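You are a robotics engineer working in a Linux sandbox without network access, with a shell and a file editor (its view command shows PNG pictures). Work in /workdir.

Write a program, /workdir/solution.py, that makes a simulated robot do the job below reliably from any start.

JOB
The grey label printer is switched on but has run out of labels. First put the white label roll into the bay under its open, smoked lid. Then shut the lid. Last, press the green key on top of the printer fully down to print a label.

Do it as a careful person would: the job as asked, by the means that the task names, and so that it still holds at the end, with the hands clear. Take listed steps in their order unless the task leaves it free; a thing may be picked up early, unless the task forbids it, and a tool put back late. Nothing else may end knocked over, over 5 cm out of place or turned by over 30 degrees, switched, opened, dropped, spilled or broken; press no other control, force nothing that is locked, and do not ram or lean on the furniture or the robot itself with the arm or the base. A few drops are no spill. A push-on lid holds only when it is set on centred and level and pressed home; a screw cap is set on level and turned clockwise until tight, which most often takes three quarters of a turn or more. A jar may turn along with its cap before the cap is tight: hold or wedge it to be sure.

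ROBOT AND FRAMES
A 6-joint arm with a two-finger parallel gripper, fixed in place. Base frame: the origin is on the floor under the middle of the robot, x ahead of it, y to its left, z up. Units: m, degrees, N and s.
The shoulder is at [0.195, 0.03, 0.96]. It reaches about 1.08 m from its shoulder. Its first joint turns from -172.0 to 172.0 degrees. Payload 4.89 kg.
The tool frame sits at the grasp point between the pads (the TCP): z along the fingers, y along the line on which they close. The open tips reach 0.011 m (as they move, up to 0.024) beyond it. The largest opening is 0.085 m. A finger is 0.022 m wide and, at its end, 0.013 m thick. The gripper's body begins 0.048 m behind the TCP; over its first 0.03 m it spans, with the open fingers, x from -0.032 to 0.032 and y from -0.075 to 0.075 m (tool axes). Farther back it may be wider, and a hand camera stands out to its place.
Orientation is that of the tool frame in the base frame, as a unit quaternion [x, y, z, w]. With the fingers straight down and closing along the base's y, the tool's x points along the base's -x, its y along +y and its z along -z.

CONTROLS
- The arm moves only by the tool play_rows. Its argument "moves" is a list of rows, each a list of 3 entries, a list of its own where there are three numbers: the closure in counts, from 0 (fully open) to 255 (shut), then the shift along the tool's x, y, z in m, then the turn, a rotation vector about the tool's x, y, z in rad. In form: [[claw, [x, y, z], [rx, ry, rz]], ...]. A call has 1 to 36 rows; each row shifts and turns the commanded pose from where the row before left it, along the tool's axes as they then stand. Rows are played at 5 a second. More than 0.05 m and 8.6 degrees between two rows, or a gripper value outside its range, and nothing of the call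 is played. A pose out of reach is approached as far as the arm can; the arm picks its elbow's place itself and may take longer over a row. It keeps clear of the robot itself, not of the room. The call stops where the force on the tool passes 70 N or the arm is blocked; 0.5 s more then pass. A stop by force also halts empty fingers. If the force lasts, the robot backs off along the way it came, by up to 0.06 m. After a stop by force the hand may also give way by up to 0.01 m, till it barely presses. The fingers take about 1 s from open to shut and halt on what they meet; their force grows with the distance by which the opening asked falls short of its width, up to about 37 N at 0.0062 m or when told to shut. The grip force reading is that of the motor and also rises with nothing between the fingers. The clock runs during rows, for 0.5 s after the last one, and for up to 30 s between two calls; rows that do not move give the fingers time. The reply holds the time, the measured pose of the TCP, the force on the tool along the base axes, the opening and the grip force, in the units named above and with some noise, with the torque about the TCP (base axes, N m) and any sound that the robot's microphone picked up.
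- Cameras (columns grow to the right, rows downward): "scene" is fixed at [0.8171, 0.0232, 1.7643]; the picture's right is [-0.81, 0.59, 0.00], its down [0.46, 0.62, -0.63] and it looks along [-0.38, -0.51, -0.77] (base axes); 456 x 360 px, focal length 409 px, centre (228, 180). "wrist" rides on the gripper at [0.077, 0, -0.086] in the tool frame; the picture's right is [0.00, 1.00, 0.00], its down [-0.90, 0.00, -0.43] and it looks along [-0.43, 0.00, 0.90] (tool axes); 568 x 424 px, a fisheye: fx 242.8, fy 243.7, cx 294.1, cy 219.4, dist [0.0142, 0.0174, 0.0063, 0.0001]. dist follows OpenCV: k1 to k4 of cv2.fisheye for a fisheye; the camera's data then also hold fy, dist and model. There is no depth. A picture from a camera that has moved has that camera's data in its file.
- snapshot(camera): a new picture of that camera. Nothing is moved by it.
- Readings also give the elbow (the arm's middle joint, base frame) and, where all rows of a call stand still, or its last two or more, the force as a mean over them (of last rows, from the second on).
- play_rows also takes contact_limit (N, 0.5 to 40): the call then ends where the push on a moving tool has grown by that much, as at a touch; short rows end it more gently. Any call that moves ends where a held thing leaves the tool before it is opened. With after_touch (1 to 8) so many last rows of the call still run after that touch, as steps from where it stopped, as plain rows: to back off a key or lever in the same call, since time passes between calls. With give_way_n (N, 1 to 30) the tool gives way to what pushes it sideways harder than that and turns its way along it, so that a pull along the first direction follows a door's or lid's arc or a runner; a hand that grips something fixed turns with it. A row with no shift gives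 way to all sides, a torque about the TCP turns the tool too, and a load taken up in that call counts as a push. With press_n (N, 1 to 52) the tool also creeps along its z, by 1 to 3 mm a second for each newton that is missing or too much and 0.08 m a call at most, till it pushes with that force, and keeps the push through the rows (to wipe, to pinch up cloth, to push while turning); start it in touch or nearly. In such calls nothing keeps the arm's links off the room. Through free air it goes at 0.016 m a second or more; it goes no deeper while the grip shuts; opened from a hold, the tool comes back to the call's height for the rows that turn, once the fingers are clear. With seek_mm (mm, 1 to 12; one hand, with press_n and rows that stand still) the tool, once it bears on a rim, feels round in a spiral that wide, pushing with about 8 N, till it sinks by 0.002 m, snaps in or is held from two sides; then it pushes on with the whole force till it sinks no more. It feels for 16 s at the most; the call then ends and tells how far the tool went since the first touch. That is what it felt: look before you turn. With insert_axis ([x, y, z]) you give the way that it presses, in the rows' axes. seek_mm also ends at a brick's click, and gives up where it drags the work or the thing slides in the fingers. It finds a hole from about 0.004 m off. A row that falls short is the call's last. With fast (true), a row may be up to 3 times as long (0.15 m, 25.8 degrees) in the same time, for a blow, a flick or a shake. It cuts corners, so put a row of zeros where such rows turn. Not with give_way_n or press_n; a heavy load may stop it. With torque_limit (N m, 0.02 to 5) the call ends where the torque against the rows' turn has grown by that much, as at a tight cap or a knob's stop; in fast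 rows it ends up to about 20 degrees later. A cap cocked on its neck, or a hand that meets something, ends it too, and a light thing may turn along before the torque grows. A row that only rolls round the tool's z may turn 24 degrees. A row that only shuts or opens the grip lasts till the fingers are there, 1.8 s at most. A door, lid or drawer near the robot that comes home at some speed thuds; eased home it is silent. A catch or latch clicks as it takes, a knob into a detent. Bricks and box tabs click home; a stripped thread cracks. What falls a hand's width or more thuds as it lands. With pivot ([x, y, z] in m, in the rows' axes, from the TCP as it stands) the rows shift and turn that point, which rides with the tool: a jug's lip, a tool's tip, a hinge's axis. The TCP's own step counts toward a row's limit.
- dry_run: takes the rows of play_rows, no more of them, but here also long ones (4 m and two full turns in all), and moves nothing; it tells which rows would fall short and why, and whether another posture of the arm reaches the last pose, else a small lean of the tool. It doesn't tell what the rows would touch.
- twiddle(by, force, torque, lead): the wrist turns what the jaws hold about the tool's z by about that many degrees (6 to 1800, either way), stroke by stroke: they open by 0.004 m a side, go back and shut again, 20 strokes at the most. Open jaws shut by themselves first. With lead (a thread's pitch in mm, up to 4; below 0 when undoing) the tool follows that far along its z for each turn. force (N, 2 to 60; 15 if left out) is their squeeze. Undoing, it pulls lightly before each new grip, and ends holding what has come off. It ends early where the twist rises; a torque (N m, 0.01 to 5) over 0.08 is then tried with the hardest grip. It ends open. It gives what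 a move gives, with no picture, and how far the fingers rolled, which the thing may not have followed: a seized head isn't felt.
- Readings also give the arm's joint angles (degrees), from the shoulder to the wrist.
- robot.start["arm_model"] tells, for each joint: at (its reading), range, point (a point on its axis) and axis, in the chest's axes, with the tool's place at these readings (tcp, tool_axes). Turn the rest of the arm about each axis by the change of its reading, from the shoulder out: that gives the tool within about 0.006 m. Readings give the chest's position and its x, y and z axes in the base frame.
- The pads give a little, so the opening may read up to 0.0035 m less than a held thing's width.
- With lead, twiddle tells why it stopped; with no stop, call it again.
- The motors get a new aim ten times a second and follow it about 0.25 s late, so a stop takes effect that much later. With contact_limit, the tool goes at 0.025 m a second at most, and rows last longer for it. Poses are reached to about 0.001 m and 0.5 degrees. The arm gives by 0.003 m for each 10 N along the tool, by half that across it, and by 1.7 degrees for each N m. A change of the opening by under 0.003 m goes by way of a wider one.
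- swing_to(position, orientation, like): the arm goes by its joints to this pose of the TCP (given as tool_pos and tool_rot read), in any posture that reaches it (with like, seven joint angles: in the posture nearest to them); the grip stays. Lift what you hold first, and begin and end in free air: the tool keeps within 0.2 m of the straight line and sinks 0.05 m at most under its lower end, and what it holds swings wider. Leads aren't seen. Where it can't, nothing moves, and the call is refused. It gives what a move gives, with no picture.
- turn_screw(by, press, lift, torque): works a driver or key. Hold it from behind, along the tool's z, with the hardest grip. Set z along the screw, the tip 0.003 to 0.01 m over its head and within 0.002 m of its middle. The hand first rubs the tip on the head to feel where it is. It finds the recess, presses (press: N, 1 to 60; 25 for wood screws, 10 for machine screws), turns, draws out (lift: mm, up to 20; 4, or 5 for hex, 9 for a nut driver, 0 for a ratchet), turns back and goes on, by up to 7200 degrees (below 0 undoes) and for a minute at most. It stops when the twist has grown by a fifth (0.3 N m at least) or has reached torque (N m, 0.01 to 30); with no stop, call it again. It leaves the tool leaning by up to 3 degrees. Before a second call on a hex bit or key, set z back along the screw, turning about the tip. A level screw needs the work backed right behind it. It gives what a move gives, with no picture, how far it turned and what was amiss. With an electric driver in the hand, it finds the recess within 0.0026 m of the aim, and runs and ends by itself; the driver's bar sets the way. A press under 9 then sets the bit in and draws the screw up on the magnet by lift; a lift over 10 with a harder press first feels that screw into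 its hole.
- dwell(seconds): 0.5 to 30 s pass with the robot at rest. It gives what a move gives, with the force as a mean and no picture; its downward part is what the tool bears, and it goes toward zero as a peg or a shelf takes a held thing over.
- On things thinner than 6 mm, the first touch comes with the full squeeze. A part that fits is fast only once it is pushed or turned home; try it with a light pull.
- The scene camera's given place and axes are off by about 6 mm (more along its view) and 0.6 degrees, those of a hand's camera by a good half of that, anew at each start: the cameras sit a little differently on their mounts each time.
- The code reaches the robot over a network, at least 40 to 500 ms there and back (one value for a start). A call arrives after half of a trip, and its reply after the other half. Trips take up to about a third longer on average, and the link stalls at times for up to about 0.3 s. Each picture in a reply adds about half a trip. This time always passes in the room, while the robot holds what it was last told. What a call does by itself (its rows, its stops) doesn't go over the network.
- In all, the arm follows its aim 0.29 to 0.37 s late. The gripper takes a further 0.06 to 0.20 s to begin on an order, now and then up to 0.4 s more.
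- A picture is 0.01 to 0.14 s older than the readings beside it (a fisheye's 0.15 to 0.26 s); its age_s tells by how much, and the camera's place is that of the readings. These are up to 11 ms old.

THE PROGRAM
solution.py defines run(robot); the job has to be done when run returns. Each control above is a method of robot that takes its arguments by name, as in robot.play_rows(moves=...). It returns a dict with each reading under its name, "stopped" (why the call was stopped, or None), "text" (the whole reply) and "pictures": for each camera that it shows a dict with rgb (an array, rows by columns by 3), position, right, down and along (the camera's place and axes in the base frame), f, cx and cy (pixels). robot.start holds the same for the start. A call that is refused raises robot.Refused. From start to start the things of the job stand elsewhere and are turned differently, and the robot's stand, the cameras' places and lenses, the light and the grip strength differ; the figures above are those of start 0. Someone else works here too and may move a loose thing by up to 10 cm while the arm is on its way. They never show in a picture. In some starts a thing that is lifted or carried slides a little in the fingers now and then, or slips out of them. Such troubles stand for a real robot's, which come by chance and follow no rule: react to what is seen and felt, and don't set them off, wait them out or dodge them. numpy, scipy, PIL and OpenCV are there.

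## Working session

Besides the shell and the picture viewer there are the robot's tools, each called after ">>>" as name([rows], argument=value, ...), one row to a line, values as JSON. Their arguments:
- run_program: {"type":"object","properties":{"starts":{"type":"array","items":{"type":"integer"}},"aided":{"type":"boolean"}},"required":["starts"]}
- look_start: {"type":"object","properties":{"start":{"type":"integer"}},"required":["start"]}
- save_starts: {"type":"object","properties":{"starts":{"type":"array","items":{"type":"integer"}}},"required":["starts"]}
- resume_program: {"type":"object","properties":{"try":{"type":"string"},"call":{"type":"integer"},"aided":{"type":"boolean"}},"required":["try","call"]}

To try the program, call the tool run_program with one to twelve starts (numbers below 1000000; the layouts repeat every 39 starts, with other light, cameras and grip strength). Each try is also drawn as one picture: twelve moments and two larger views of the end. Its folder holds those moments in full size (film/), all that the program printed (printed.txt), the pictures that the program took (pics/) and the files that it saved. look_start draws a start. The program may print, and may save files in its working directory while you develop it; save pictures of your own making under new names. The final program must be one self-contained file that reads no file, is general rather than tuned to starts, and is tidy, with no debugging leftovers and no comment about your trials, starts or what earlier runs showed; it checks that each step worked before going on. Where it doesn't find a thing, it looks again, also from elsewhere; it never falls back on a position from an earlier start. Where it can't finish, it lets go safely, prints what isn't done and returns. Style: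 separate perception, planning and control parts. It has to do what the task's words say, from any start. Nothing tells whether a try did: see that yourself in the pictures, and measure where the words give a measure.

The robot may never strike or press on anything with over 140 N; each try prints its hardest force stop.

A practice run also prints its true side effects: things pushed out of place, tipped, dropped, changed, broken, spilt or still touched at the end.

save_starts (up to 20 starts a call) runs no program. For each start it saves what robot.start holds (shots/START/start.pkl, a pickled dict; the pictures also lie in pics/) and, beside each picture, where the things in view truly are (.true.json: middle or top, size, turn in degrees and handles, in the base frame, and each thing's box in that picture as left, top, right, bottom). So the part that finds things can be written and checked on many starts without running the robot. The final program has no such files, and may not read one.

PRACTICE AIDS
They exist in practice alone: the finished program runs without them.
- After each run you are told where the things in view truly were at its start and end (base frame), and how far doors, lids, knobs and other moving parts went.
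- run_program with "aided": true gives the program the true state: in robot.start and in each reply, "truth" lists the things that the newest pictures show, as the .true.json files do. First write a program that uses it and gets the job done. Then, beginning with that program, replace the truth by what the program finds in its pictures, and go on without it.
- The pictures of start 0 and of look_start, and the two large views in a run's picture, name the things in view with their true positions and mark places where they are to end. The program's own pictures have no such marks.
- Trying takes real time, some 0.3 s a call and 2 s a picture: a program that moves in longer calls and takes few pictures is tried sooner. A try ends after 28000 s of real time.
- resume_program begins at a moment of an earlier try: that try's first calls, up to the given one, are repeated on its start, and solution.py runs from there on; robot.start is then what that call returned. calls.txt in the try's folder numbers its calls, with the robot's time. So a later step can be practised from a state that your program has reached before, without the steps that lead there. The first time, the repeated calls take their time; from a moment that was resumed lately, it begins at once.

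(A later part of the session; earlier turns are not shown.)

View /workdir/dev/sheet0.png

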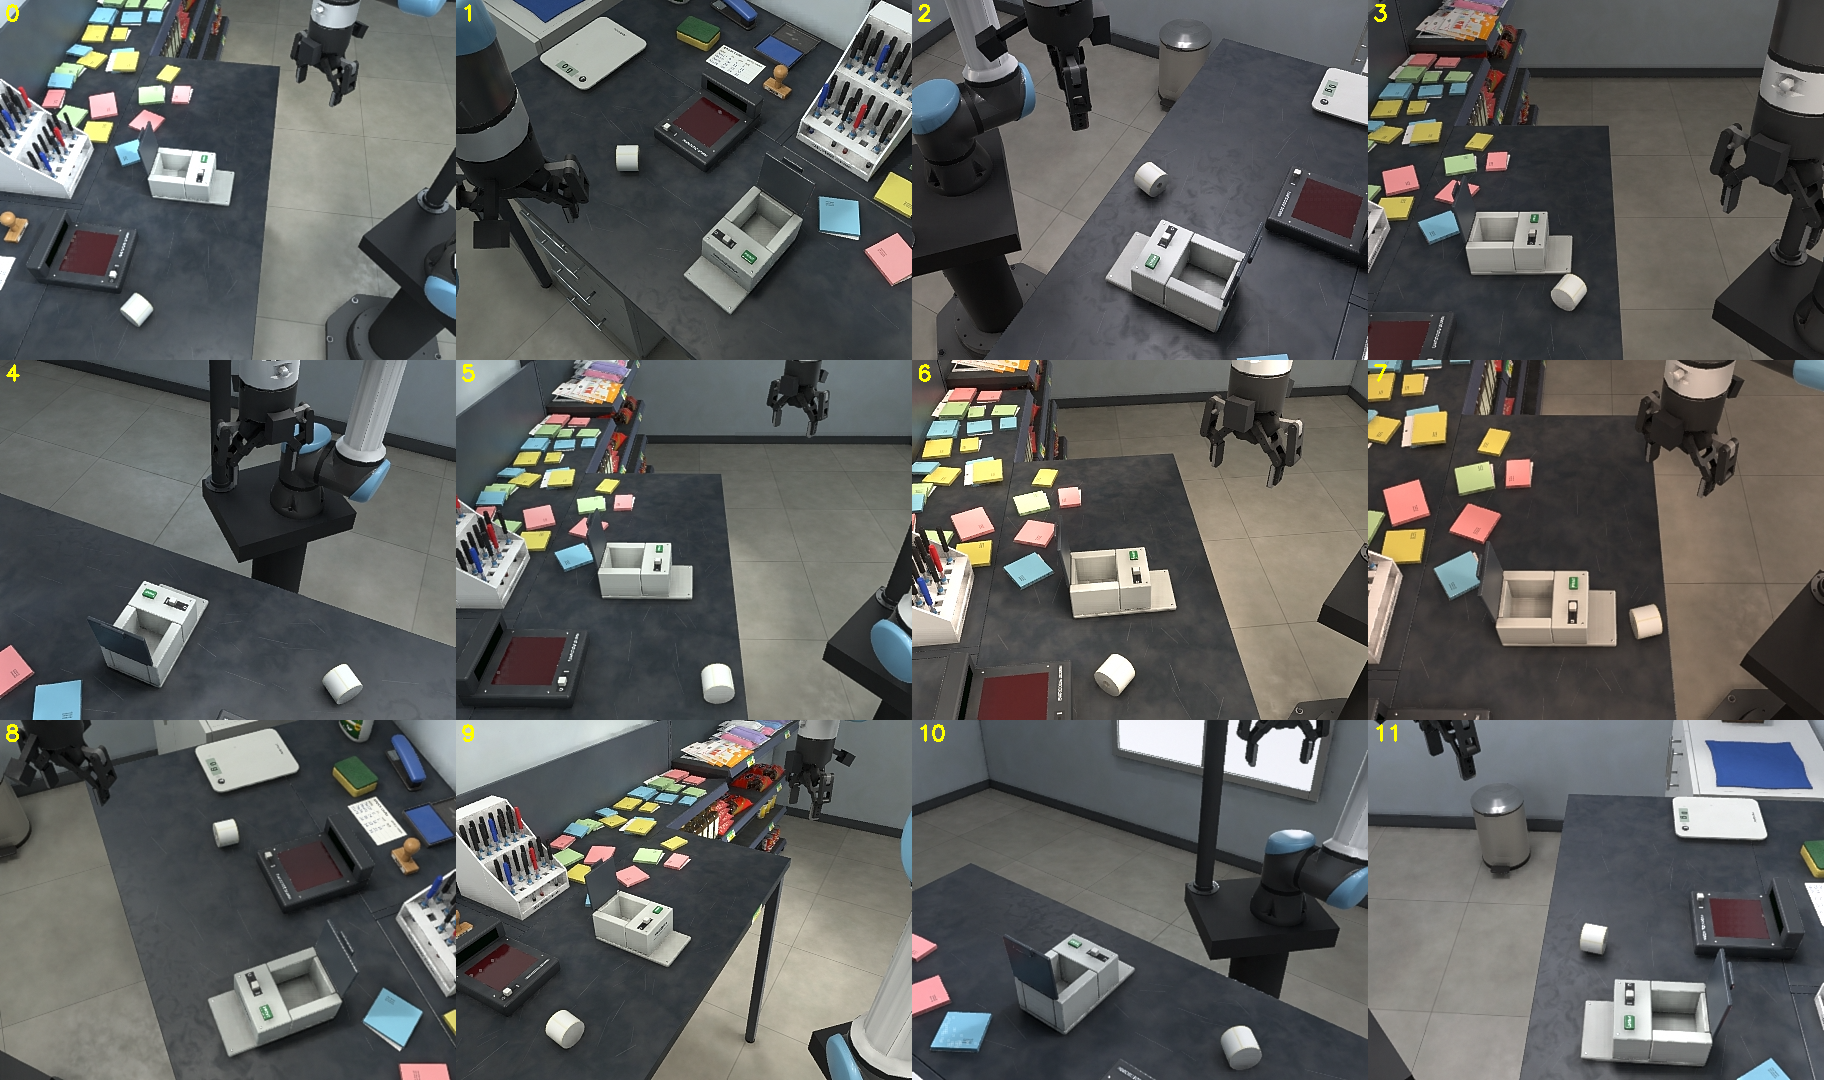

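View /workdir/dev/sheet1.png

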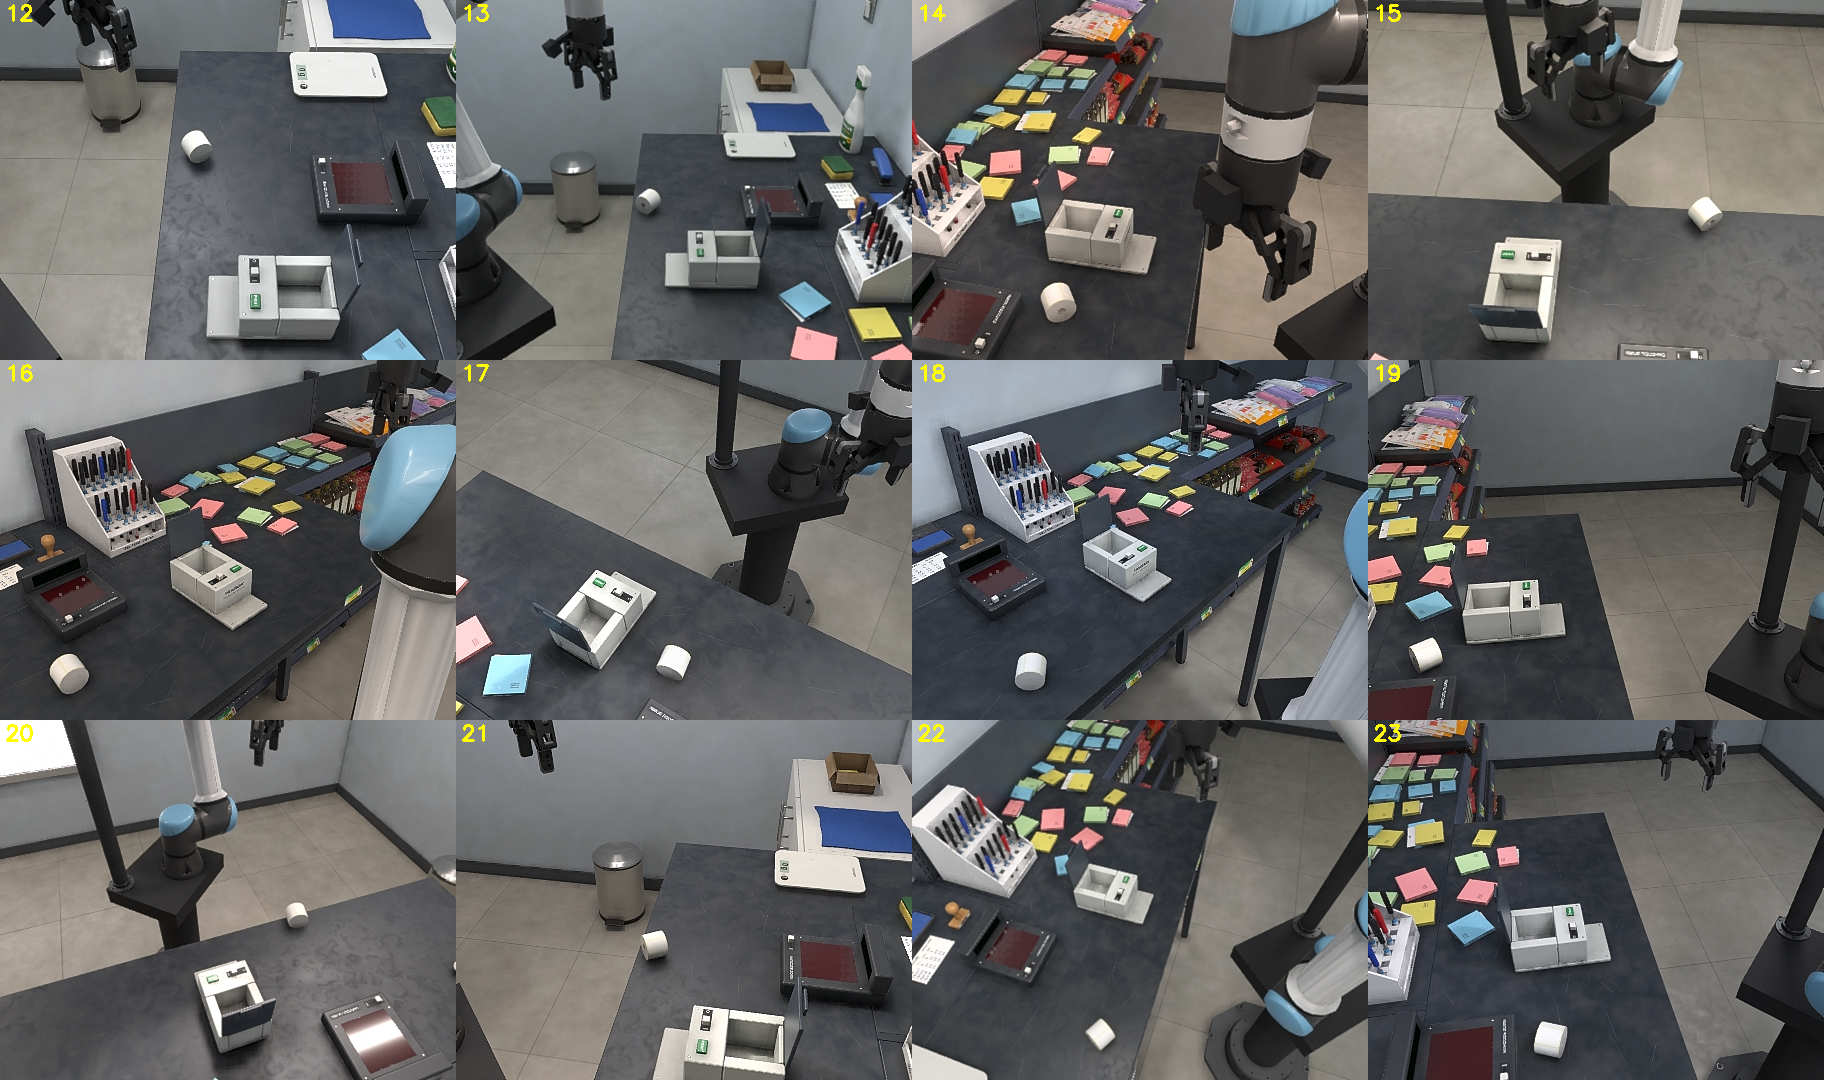

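View /workdir/dev/sheet2.png

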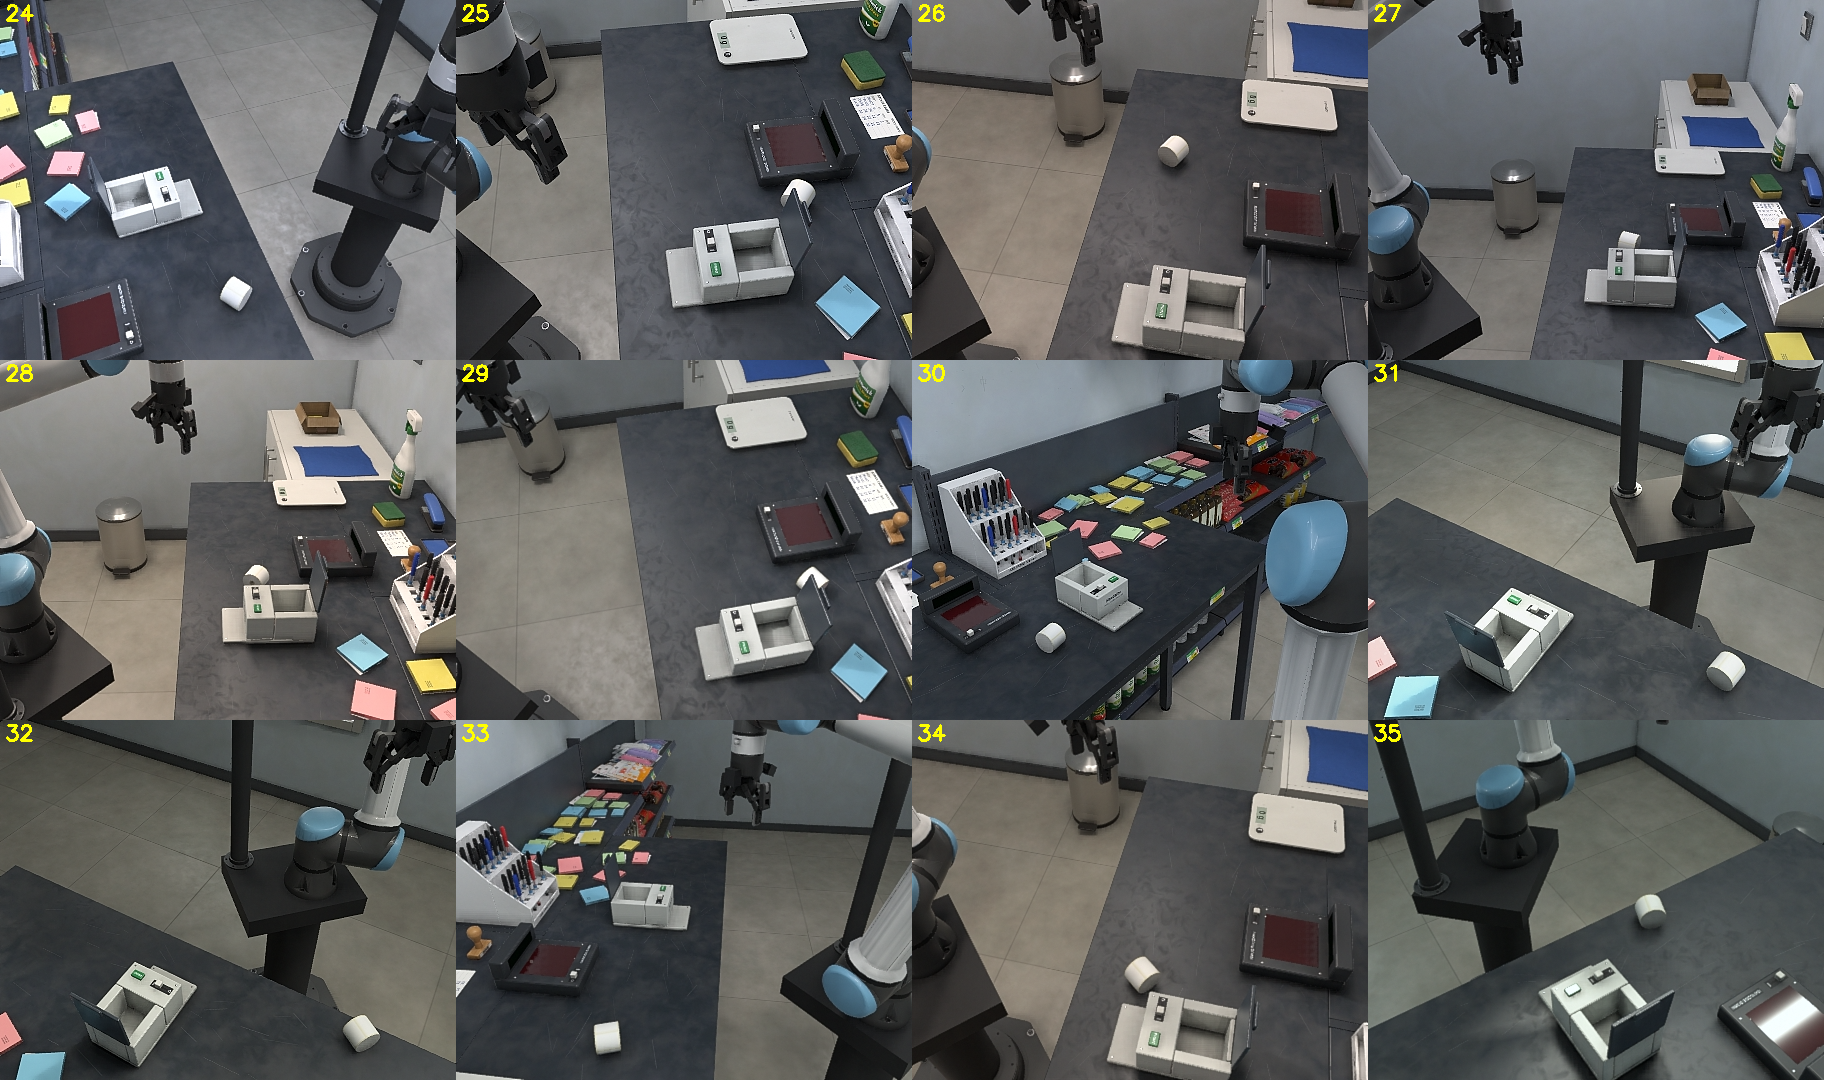

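```bash
cd /workdir; cat > solution.py <<'E'
import numpy as np, pickle
from scipy.spatial.transform import Rotation as Rot

def pose(r): return np.array(r['tool_pos']), Rot.from_quat(r['tool_rot'])
def down(heading, tilt=0.0):
    # heading: direction from camera to fingers
    h=np.array([np.cos(heading),np.sin(heading),0]); z=np.array([0,0,-1.]); x=-h
    R=Rot.from_matrix(np.column_stack([x,np.cross(z,x),z]))
    return R*Rot.from_rotvec([0,tilt,0])
def rows_to(p0,R0,p1,R1,claw,step=0.045,ang=8.0):
    rv=(R0.inv()*R1).as_rotvec()
    n=int(max(1,np.ceil(np.linalg.norm(p1-p0)/step),np.ceil(np.degrees(np.linalg.norm(rv))/ang)))
    rows=[];R=R0
    for i in range(n):
        rows.append([claw,R.inv().apply((p1-p0)/n).tolist(),(rv/n).tolist()]);R=R*Rot.from_rotvec(rv/n)
    return rows
def run(robot):
    r=robot.start
    T={t['name']:t for t in r['truth']}
    print(r['truth'])
    key=np.array(T['print key']['handles'][0]); ex=np.array([-1,-1,0])/2**.5; ey=np.array([1,-1,0])/2**.5
    C=key-0.028*ex+0.025*ey; C[2]=0.92
    roll=np.array(T['label roll']['centre']); ry=np.radians(T['label roll']['yaw'])
    log=[]
    def go(p,R,claw=0):
        nonlocal r
        p0,R0=pose(r)
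        r=robot.play_rows(moves=rows_to(p0,R0,np.array(p),R,claw)+[[claw,[0,0,0],[0,0,0]]]*2)
        print(np.round(p,4),r['text'],list(r['pictures']), np.round((pose(r)[0]-p)*1000,1))
        log.append(r)
    H=-np.pi/4
    P=lambda x,y,z:C+x*ex+y*ey+np.array([0,0,z])
    go(P(0,0,0.30),down(H))
    go(P(0,0,0.22),down(H))
    go(P(0,0.0,0.15),down(H))
    go(P(0,0.04,0.15),down(H))
    go(P(0,0.02,0.22),down(H,0.44))
    go(P(0,-0.12,0.15),down(H,-0.3))
    go(P(0,-0.1,0.28),down(H))
    go(P(-0.12,0.05,0.28),down(H-np.pi/2))
    go(P(-0.13,0.06,0.15),down(H-np.pi/2,-0.3))
    go(P(-0.13,0.06,0.25),down(H-np.pi/2))
    h=ry+np.pi/2
    h=(h-H+np.pi/2)%np.pi-np.pi/2+H
    go(roll+[0,0,0.2],down(h))
    go(roll+[0,0,0.1],down(h))
    go(roll+[0,0,0.1],down(h),255)
    go(roll+[0,0,0.1],down(h),128)
    pickle.dump(log,open('explore.pkl','wb'))
E
```

```text
(no output)
```

>>> run_program(starts=[1], aided=true)

```text
start 1: the program ran to its end; ended at 28 s after 14 calls; force stops 0; side effects: none; picture: runs/003_start1/film.png
truly, at the start (base frame, m): label roll middle [0.71, -0.348, 0.945], turned 87.0 degrees; roll bay top [0.52, -0.59, 0.932], turned -135.0 degrees; label printer lid middle [0.559, -0.629, 1.048], turned to 95.0 degrees (shut 0.0, open 105.0); print key middle [0.447, -0.557, 1.0], slid to -0.0 (shut 0.0, open 0.002); label printer switch middle [0.481, -0.523, 1.004], slid to 0.012 (shut 0.0, open 0.012); label printer middle [0.484, -0.555, 0.959], turned -135.0 degrees
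truly, at the end (base frame, m): label roll middle [0.71, -0.348, 0.945], turned 87.0 degrees; roll bay top [0.52, -0.59, 0.932], turned -135.0 degrees; label printer lid middle [0.559, -0.629, 1.048], turned to 95.0 degrees (shut 0.0, open 105.0); print key middle [0.447, -0.557, 1.0], slid to -0.0 (shut 0.0, open 0.002); barcode reader switch middle [0.775, -0.431, 0.962], slid to 0.0 (shut 0.0, open 0.012); barcode reader middle [0.796, -0.52, 0.961], turned -135.0 degrees; label printer switch middle [0.481, -0.523, 1.004], slid to 0.012 (shut 0.0, open 0.012); label printer middle [0.484, -0.555, 0.959], turned -135.0 degrees; top drawer unit drawer middle [0.832, -0.295, 0.719], slid to 0.0 (shut 0.0, open 0.445); kitchen scale middle [1.054, -0.261, 0.929], turned -135.0 degrees; pen cap middle [0.772, -0.747, 1.049], turned -135.0 degrees; rubber stamp middle [0.905, -0.693, 0.959], turned -135.0 degrees; gel pen middle [0.772, -0.747, 0.991], turned -135.0 degrees; stock card middle [1.004, -0.608, 0.92], turned -132.0 degrees; pen cap middle [0.795, -0.769, 1.049], turned 147.0 degrees; gel pen middle [0.795, -0.769, 0.991], turned 147.0 degrees
truly, parts that move: label printer lid turns from 0 (shut) to 105 (open) degrees: 95 at the start, 95 to 95 on the way, 95 at the end; print key slides from 0 (shut) to 2 (open) mm: -0 at the start, -0 to -0 on the way, -0 at the end; label printer switch slides from 0 (shut) to 12 (open) mm: 12 at the start, 12 to 12 on the way, 12 at the end; barcode reader switch slides from 0 (shut) to 12 (open) mm: 0 at the start, 0 to 0 on the way, 0 at the end; kitchen scale tare button slides from 0 (shut) to 2 (open) mm: -0 at the start, -0 to -0 on the way, -0 at the end; top drawer unit drawer slides from 0 (shut) to 445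 (open) mm: 0 at the start, 0 to 0 on the way, 0 at the end
1.17  ] t: 19.2
tool_pos: [0.6189, -0.5084, 1.1689]
tool_rot: [0.924, 0.383, -0.001, 0.003]
contact_force: [-0.6, 0.0, 0.2]
mean force: [-0.23, 0.74, 0.66]
moment: [0.0, 0.02, 0.0]
finger_gap: 0.0852
grip_force: 0.1
joint angles: [-52.4, 39.4, 0.0, 32.5, 72.2, 90.2, 82.5]
elbow: [0.2333, -0.2075, 1.2858]
joints allow a turn about the tool's z of: [90.0, -250.0]
chest position: [-0.0001, 0.0, 0.9598]
chest axes: [[1.0, 0.0, 0.0], [0.0, 1.0, 0.0], [0.0, 0.0, 1.0]] [] [ 0.1 -3.  -1.1]
[ 0.71  -0.348  1.145] t: 23.7
tool_pos: [0.712, -0.3475, 1.1439]
tool_rot: [0.03, 1.0, 0.004, -0.001]
contact_force: [0.4, 0.5, 0.4]
mean force: [-0.34, 0.16, -0.43]
moment: [0.0, 0.0, 0.01]
finger_gap: 0.0852
grip_force: 0.0
joint angles: [-38.6, 35.0, 0.0, 43.4, 78.1, 89.6, -35.2]
elbow: [0.251, -0.1497, 1.3099]
joints allow a turn about the tool's z of: [210.0, -140.0]
chest position: [-0.0001, 0.0, 0.9598]
chest axes: [[1.0, 0.0, 0.0], [0.0, 1.0, 0.0], [0.0, 0.0, 1.0]] [] [ 2.   0.5 -1.1]
[ 0.71  -0.348  1.045] t: 25.4
tool_pos: [0.7105, -0.3476, 1.0445]
tool_rot: [0.026, 1.0, -0.003, 0.002]
contact_force: [-0.4, -0.2, 0.1]
mean force: [0.12, -0.09, -0.86]
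moment: [0.04, -0.02, -0.01]
finger_gap: 0.0852
grip_force: 0.1
joint angles: [-38.5, 33.2, 0.0, 61.1, 94.7, 90.1, -35.6]
elbow: [0.2485, -0.141, 1.3182]
joints allow a turn about the tool's z of: [210.0, -140.0]
chest position: [-0.0001, 0.0, 0.9598]
chest axes: [[1.0, 0.0, 0.0], [0.0, 1.0, 0.0], [0.0, 0.0, 1.0]] [] [ 0.5  0.4 -0.5]
[ 0.71  -0.348  1.045] t: 26.6
tool_pos: [0.7103, -0.3483, 1.0452]
tool_rot: [0.026, 1.0, 0.002, 0.002]
contact_force: [0.1, -0.3, 0.7]
mean force: [-0.18, -0.18, 0.12]
moment: [0.02, 0.01, -0.05]
finger_gap: 0.0135
grip_force: 1.5
joint angles: [-38.7, 33.4, 0.0, 60.6, 94.1, 89.7, -35.8]
elbow: [0.2477, -0.1416, 1.3125]
joints allow a turn about the tool's z of: [210.0, -140.0]
chest position: [-0.0001, 0.0, 0.9598]
chest axes: [[1.0, 0.0, 0.0], [0.0, 1.0, 0.0], [0.0, 0.0, 1.0]] [] [ 0.3 -0.3  0.2]
[ 0.71  -0.348  1.045] t: 27.9
tool_pos: [0.7104, -0.3475, 1.0453]
tool_rot: [0.026, 1.0, 0.001, -0.002]
contact_force: [0.2, -1.0, -0.2]
mean force: [-0.24, -0.27, 0.2]
moment: [0.0, -0.01, 0.01]
finger_gap: 0.0419
grip_force: 0.1
joint angles: [-38.6, 33.6, 0.0, 60.2, 93.6, 90.0, -35.6]
elbow: [0.2484, -0.1441, 1.3163]
joints allow a turn about the tool's z of: [210.0, -140.0]
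chest position: [-0.0001, 0.0, 0.9598]
chest axes: [[1.0, 0.0, 0.0], [0.0, 1.0, 0.0], [0.0, 0.0, 1.0]] [] [0.4 0.5 0.3]
```

```bash
cd /workdir; ls runs/003_start1 runs/003_start1/*/; head -c 2500 runs/003_start1/printed.txt; cat runs/003_start1/calls.txt; python3 - <<'E'
s=open('solution.py').read()
s=s.replace("        log.append(r)\n","        r=robot.snapshot(camera='wrist'); log.append(r); print('snap',r['t'],r['tool_pos'],r['pictures']['wrist']['age_s'])\n")
s=s.replace("r['text'],","")
open('solution.py','w').write(s)
E
```

```text
runs/003_start1:
calls.txt
explore.pkl
film
film.png
pics
printed.txt
solution.py

runs/003_start1/film/:
00_0s.png
01_0s.png
02_6s.png
03_6s.png
04_11s.png
05_11s.png
06_16s.png
07_16s.png
08_24s.png
09_24s.png
10_28s.png
11_28s.png

runs/003_start1/pics/:
000_scene.json
000_scene.png
000_wrist.json
000_wrist.png
[{'name': 'label roll', 'centre': [0.71, -0.348, 0.945], 'size': [0.043, 0.051, 0.051], 'yaw': 87.0, 'tilt': 0, 'foot_top_z': [0.92, 0.971]}, {'name': 'roll bay', 'top': [0.52, -0.59, 0.932], 'size': [0.07, 0.078], 'yaw': -135.0}, {'name': 'label printer lid', 'centre': [0.559, -0.629, 1.048], 'handles': [[0.566, -0.636, 1.099]], 'moves': 'turns', 'axis': [0.71, 0.71, 0.0], 'pivot': [0.555, -0.626, 1.002], 'now': 95.0, 'shut_open': [0.0, 105.0]}, {'name': 'print key', 'centre': [0.447, -0.557, 1.0], 'handles': [[0.447, -0.557, 1.003]], 'moves': 'slides', 'axis': [0.0, 0.0, -1.0], 'now': -0.0, 'shut_open': [0.0, 0.002]}, {'name': 'label printer switch', 'centre': [0.481, -0.523, 1.004], 'handles': [[0.481, -0.523, 1.004]], 'moves': 'slides', 'axis': [-0.71, -0.71, 0.0], 'now': 0.012, 'shut_open': [0.0, 0.012]}, {'name': 'label printer', 'centre': [0.484, -0.555, 0.959], 'size': [0.11, 0.2, 0.078], 'yaw': -135.0, 'tilt': 0, 'foot_top_z':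 [0.92, 0.998]}]
[ 0.4845 -0.5549  1.22  ] t: 2.5
tool_pos: [0.4838, -0.5543, 1.2227]
tool_rot: [0.383, 0.924, 0.0, -0.001]
contact_force: [-0.3, 0.5, -1.1]
mean force: [0.02, -0.24, 0.43]
moment: [-0.02, 0.02, 0.01]
finger_gap: 0.0852
grip_force: 0.1
joint angles: [-63.7, 31.1, 0.0, 37.9, 68.8, 90.0, -18.7]
elbow: [0.1663, -0.1966, 1.3247]
joints allow a turn about the tool's z of: [190.0, -150.0]
chest position: [-0.0001, 0.0, 0.9598]
chest axes: [[1.0, -0.0001, 0.0], [0.0001, 1.0, 0.0], [0.0, 0.0, 1.0]] [] [-0.7  0.6  2.7]
[ 0.4845 -0.5549  1.14  ] t: 4.0
tool_pos: [0.4857, -0.5551, 1.1382]
tool_rot: [0.383, 0.924, 0.0, -0.001]
contact_force: [0.5, -0.5, -0.3]
mean force: [0.18, -0.54, -0.5]
moment: [-0.04, -0.01, 0.01]
finger_gap: 0.0852
grip_force: 0.1
joint angles: [-63.6, 27.7, 0.0, 55.9, 83.5, 90.0, -18.6]
elbow: [0.156, -0.1721, 1.3347]
joints allow a turn about the tool's z of: [190.0, -150.0]
chest position: [-0.0001, 0.0, 0.9598]
chest axes: [[1.0, 0.0, 0.0], [0.0, 1.0, 0.0], [0.0, 0.0, 1.0]] [] [ 1.2 -0.2 -1.8]
[ 0.4845 -0.5549  1.07  ] t: 5.5
tool_pos: [0.4836, -0.5553, 1.0697]
tool_rot: [0.383, 0.924, -0.001, 0.003]
contact_force: [-0.7, -0.9, 0.9]
mean force: [-0.07, -0.21, -0.57]
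moment: [-0.01, 0.0, 0.01]
finger_gap: 0.0852
grip_force: 0.0
joint angles: [-63.8, 27.0, 0.0, 67.1, 94.4, 89.8, -18.8]
elbow: [0.1518, -0.169, 1.339]
joints allow a turn about the tool's z of: [190.0, -150.0]
chest position: [-0.0001, 0.0, 0.9598]
chest axes: [[1.0, 0.0, 0.0], [0.0, 1.0, 0.0], [0.0, 0.0, 1.0]] [] [-0.9 -0.4 -0.3]
[ 1 2.5 s play_rows
2 4.0 s play_rows
3 5.5 s play_rows
4 6.7 s play_rows
5 8.4 s play_rows
6 10.8 s play_rows
7 12.4 s play_rows
8 15.9 s play_rows
9 17.6 s play_rows
10 19.2 s play_rows
11 23.7 s play_rows
12 25.4 s play_rows
13 26.6 s play_rows
14 27.9 s play_rows
```

>>> run_program(starts=[1], aided=true)

```text
start 1: the program crashed; ended at 3 s after 2 calls; force stops 0; side effects: none; picture: runs/004_start1/film.png
truly, at the start (base frame, m): label roll middle [0.71, -0.348, 0.945], turned 87.0 degrees; roll bay top [0.52, -0.59, 0.932], turned -135.0 degrees; label printer lid middle [0.559, -0.629, 1.048], turned to 95.0 degrees (shut 0.0, open 105.0); print key middle [0.447, -0.557, 1.0], slid to -0.0 (shut 0.0, open 0.002); label printer switch middle [0.481, -0.523, 1.004], slid to 0.012 (shut 0.0, open 0.012); label printer middle [0.484, -0.555, 0.959], turned -135.0 degrees
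truly, at the end (base frame, m): label roll middle [0.71, -0.348, 0.945], turned 87.0 degrees; roll bay top [0.52, -0.59, 0.932], turned -135.0 degrees; label printer lid middle [0.559, -0.629, 1.048], turned to 95.0 degrees (shut 0.0, open 105.0); print key middle [0.447, -0.557, 1.0], slid to -0.0 (shut 0.0, open 0.002); label printer switch middle [0.481, -0.523, 1.004], slid to 0.012 (shut 0.0, open 0.012); label printer middle [0.484, -0.555, 0.959], turned -135.0 degrees; square sticky note pack middle [0.556, -0.756, 0.925], turned -102.0 degrees; pen cap middle [0.713, -0.806, 1.049], turned 6.0 degrees; pen cap middle [0.733, -0.786, 1.049], turned -41.0 degrees; pen cap middle [0.772, -0.747, 1.049], turned -135.0 degrees; pen cap middle [0.673, -0.845, 1.049], turned 100.0 degrees; pen cap middle [0.755, -0.809, 1.049], turned -119.0 degrees; pen cap middle [0.736, -0.829, 1.049], turned -72.0 degrees; pen cap middle [0.775, -0.789, 1.049], turned -166.0 degrees; barcode reader switch middle [0.775, -0.431, 0.962], slid to 0.0 (shut 0.0, open 0.012); pen cap middle [0.716, -0.849, 1.049], turned -25.0 degrees
truly, parts that move: label printer lid turns from 0 (shut) to 105 (open) degrees: 95 at the start, 95 to 95 on the way, 95 at the end; print key slides from 0 (shut) to 2 (open) mm: -0 at the start, -0 to -0 on the way, -0 at the end; label printer switch slides from 0 (shut) to 12 (open) mm: 12 at the start, 12 to 12 on the way, 12 at the end; barcode reader switch slides from 0 (shut) to 12 (open) mm: 0 at the start, 0 to 0 on the way, 0 at the end
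[{'name': 'label roll', 'centre': [0.71, -0.348, 0.945], 'size': [0.043, 0.051, 0.051], 'yaw': 87.0, 'tilt': 0, 'foot_top_z': [0.92, 0.971]}, {'name': 'roll bay', 'top': [0.52, -0.59, 0.932], 'size': [0.07, 0.078], 'yaw': -135.0}, {'name': 'label printer lid', 'centre': [0.559, -0.629, 1.048], 'handles': [[0.566, -0.636, 1.099]], 'moves': 'turns', 'axis': [0.71, 0.71, 0.0], 'pivot': [0.555, -0.626, 1.002], 'now': 95.0, 'shut_open': [0.0, 105.0]}, {'name': 'print key', 'centre': [0.447, -0.557, 1.0], 'handles': [[0.447, -0.557, 1.003]], 'moves': 'slides', 'axis': [0.0, 0.0, -1.0], 'now': -0.0, 'shut_open': [0.0, 0.002]}, {'name': 'label printer switch', 'centre': [0.481, -0.523, 1.004], 'handles': [[0.481, -0.523, 1.004]], 'moves': 'slides', 'axis': [-0.71, -0.71, 0.0], 'now': 0.012, 'shut_open': [0.0, 0.012]}, {'name': 'label printer', 'centre': [0.484, -0.555, 0.959], 'size': [0.11, 0.2, 0.078], 'yaw': -135.0, 'tilt': 0, 'foot_top_z': [0.92, 0.998]}]
[ 0.4845 -0.5549  1.22  ] [] [-0.7  0.6  2.7]
Traceback (most recent call last):
  File "solution.py", line 33, in run
    go(P(0,0,0.30),down(H))
    ~~^^^^^^^^^^^^^^^^^^^^^
  File "solution.py", line 30, in go
    r=robot.snapshot(camera='wrist'); log.append(r); print('snap',r['t'],r['tool_pos'],r['pictures']['wrist']['age_s'])
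                                                                  ~^^^^^
KeyError: 't'
```

```bash
cd /workdir; python3 - <<'E'
s=open('solution.py').read()
s=s.replace("r=robot.snapshot(camera='wrist'); log.append(r); print('snap',r['t'],r['tool_pos'],r['pictures']['wrist']['age_s'])","q=robot.snapshot(camera='wrist'); log.append((r,q)); print('snap',list(q),q['text'])")
open('solution.py','w').write(s)
E
```

```text
(no output)
```

>>> run_program(starts=[1], aided=true)

```text
start 1: the program ran to its end; ended at 30 s after 28 calls; force stops 0; side effects: none; picture: runs/005_start1/film.png
truly, at the start (base frame, m): label roll middle [0.71, -0.348, 0.945], turned 87.0 degrees; roll bay top [0.52, -0.59, 0.932], turned -135.0 degrees; label printer lid middle [0.559, -0.629, 1.048], turned to 95.0 degrees (shut 0.0, open 105.0); print key middle [0.447, -0.557, 1.0], slid to -0.0 (shut 0.0, open 0.002); label printer switch middle [0.481, -0.523, 1.004], slid to 0.012 (shut 0.0, open 0.012); label printer middle [0.484, -0.555, 0.959], turned -135.0 degrees
truly, at the end (base frame, m): label roll middle [0.71, -0.348, 0.945], turned 87.0 degrees; roll bay top [0.52, -0.59, 0.932], turned -135.0 degrees; label printer lid middle [0.559, -0.629, 1.048], turned to 95.0 degrees (shut 0.0, open 105.0); print key middle [0.447, -0.557, 1.0], slid to -0.0 (shut 0.0, open 0.002); barcode reader switch middle [0.775, -0.431, 0.962], slid to 0.0 (shut 0.0, open 0.012); barcode reader middle [0.796, -0.52, 0.961], turned -135.0 degrees; label printer switch middle [0.481, -0.523, 1.004], slid to 0.012 (shut 0.0, open 0.012); label printer middle [0.484, -0.555, 0.959], turned -135.0 degrees; top drawer unit drawer middle [0.832, -0.295, 0.719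], slid to 0.0 (shut 0.0, open 0.445); kitchen scale middle [1.054, -0.261, 0.929], turned -135.0 degrees; pen cap middle [0.772, -0.747, 1.049], turned -135.0 degrees; rubber stamp middle [0.905, -0.693, 0.959], turned -135.0 degrees; gel pen middle [0.772, -0.747, 0.991], turned -135.0 degrees; stock card middle [1.004, -0.608, 0.92], turned -132.0 degrees; pen cap middle [0.795, -0.769, 1.049], turned 147.0 degrees; gel pen middle [0.795, -0.769, 0.991], turned 147.0 degrees
truly, parts that move: label printer lid turns from 0 (shut) to 105 (open) degrees: 95 at the start, 95 to 95 on the way, 95 at the end; print key slides from 0 (shut) to 2 (open) mm: -0 at the start, -0 to -0 on the way, -0 at the end; label printer switch slides from 0 (shut) to 12 (open) mm: 12 at the start, 12 to 12 on the way, 12 at the end; barcode reader switch slides from 0 (shut) to 12 (open) mm: 0 at the start, 0 to 0 on the way, 0 at the end; kitchen scale tare button slides from 0 (shut) to 2 (open) mm: -0 at the start, -0 to -0 on the way, -0 at the end; top drawer unit drawer slides from 0 (shut) to 445 (open) mm: 0 at the start, 0 to 0 on the way, 0 at the end
[{'name': 'label roll', 'centre': [0.71, -0.348, 0.945], 'size': [0.043, 0.051, 0.051], 'yaw': 87.0, 'tilt': 0, 'foot_top_z': [0.92, 0.971]}, {'name': 'roll bay', 'top': [0.52, -0.59, 0.932], 'size': [0.07, 0.078], 'yaw': -135.0}, {'name': 'label printer lid', 'centre': [0.559, -0.629, 1.048], 'handles': [[0.566, -0.636, 1.099]], 'moves': 'turns', 'axis': [0.71, 0.71, 0.0], 'pivot': [0.555, -0.626, 1.002], 'now': 95.0, 'shut_open': [0.0, 105.0]}, {'name': 'print key', 'centre': [0.447, -0.557, 1.0], 'handles': [[0.447, -0.557, 1.003]], 'moves': 'slides', 'axis': [0.0, 0.0, -1.0], 'now': -0.0, 'shut_open': [0.0, 0.002]}, {'name':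 'label printer switch', 'centre': [0.481, -0.523, 1.004], 'handles': [[0.481, -0.523, 1.004]], 'moves': 'slides', 'axis': [-0.71, -0.71, 0.0], 'now': 0.012, 'shut_open': [0.0, 0.012]}, {'name': 'label printer', 'centre': [0.484, -0.555, 0.959], 'size': [0.11, 0.2, 0.078], 'yaw': -135.0, 'tilt': 0, 'foot_top_z': [0.92, 0.998]}]
[ 0.4845 -0.5549  1.22  ] [] [-0.7  0.6  2.7]
snap ['stopped', 'text', 'taken', 'truth', 'pictures'] taken
[ 0.4845 -0.5549  1.14  ] [] [ 1.1 -0.4 -1.3]
snap ['stopped', 'text', 'taken', 'truth', 'pictures'] taken
[ 0.4845 -0.5549  1.07  ] [] [-1.1 -0.2 -1. ]
snap ['stopped', 'text', 'taken', 'truth', 'pictures'] taken
[ 0.5128 -0.5832  1.07  ] [] [ 0.5  0.4 -0.2]
snap ['stopped', 'text', 'taken', 'truth', 'pictures'] taken
[ 0.4986 -0.569   1.14  ] [] [  2.6  -2.8 -15.9]
snap ['stopped', 'text', 'taken', 'truth', 'pictures'] taken
[ 0.3996 -0.47    1.07  ] [] [-0.2  0.6  1.7]
snap ['stopped', 'text', 'taken', 'truth', 'pictures'] taken
[ 0.4138 -0.4842  1.2   ] [] [-3.2  0.8 -2. ]
snap ['stopped', 'text', 'taken', 'truth', 'pictures'] taken
[ 0.6047 -0.5054  1.2   ] [] [ 2.9 -0.5  1.6]
snap ['stopped', 'text', 'taken', 'truth', 'pictures'] taken
[ 0.6188 -0.5054  1.07  ] [] [-2.3  2.   0.9]
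snap ['stopped', 'text', 'taken', 'truth', 'pictures'] taken
[ 0.6188 -0.5054  1.17  ] [] [ 1.4 -2.4  0. ]
snap ['stopped', 'text', 'taken', 'truth', 'pictures'] taken
[ 0.71  -0.348  1.145] [] [ 1.5  0.8 -1.5]
snap ['stopped', 'text', 'taken', 'truth', 'pictures'] taken
[ 0.71  -0.348  1.045] [] [-0.5  0.6 -1.1]
snap ['stopped', 'text', 'taken', 'truth', 'pictures'] taken
[ 0.71  -0.348  1.045] [] [ 0.4 -0.7  0.6]
snap ['stopped', 'text', 'taken', 'truth', 'pictures'] taken
[ 0.71  -0.348  1.045] [] [0.2 0.4 0.5]
snap ['stopped', 'text', 'taken', 'truth', 'pictures'] taken
```

```bash
cd /workdir; ls runs/005_start1/pics; cat > dev/tile.py <<'E'
import sys,cv2,numpy as np
out=sys.argv[1]; cols=int(sys.argv[2]); ims=[cv2.imread(f) for f in sys.argv[3:]]
h=max(i.shape[0] for i in ims); w=max(i.shape[1] for i in ims)
T=[]
for f,i in zip(sys.argv[3:],ims):
    t=np.zeros((h,w,3),np.uint8); t[:i.shape[0],:i.shape[1]]=i; cv2.putText(t,'/'.join(f.split('/')[-3:]).replace('pics/',''),(3,14),0,0.45,(0,255,255),1); T.append(t)
while len(T)%cols: T.append(T[0]*0)
cv2.imwrite(out,np.vstack([np.hstack(T[r:r+cols]) for r in range(0,len(T),cols)]))
E
python3 dev/tile.py dev/t.png 3 $(ls runs/005_start1/pics/*wrist.png | sed -n '2,10p');python3 dev/tile.py dev/t2.png 3 $(ls runs/005_start1/pics/*wrist.png | sed -n '12,16p')
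```

```text
000_scene.json
000_scene.png
000_wrist.json
000_wrist.png
002_wrist.json
002_wrist.png
004_wrist.json
004_wrist.png
007_wrist.json
007_wrist.png
009_wrist.json
009_wrist.png
011_wrist.json
011_wrist.png
014_wrist.json
014_wrist.png
016_wrist.json
016_wrist.png
019_wrist.json
019_wrist.png
021_wrist.json
021_wrist.png
023_wrist.json
023_wrist.png
026_wrist.json
026_wrist.png
028_wrist.json
028_wrist.png
030_wrist.json
030_wrist.png
033_wrist.json
033_wrist.png
```

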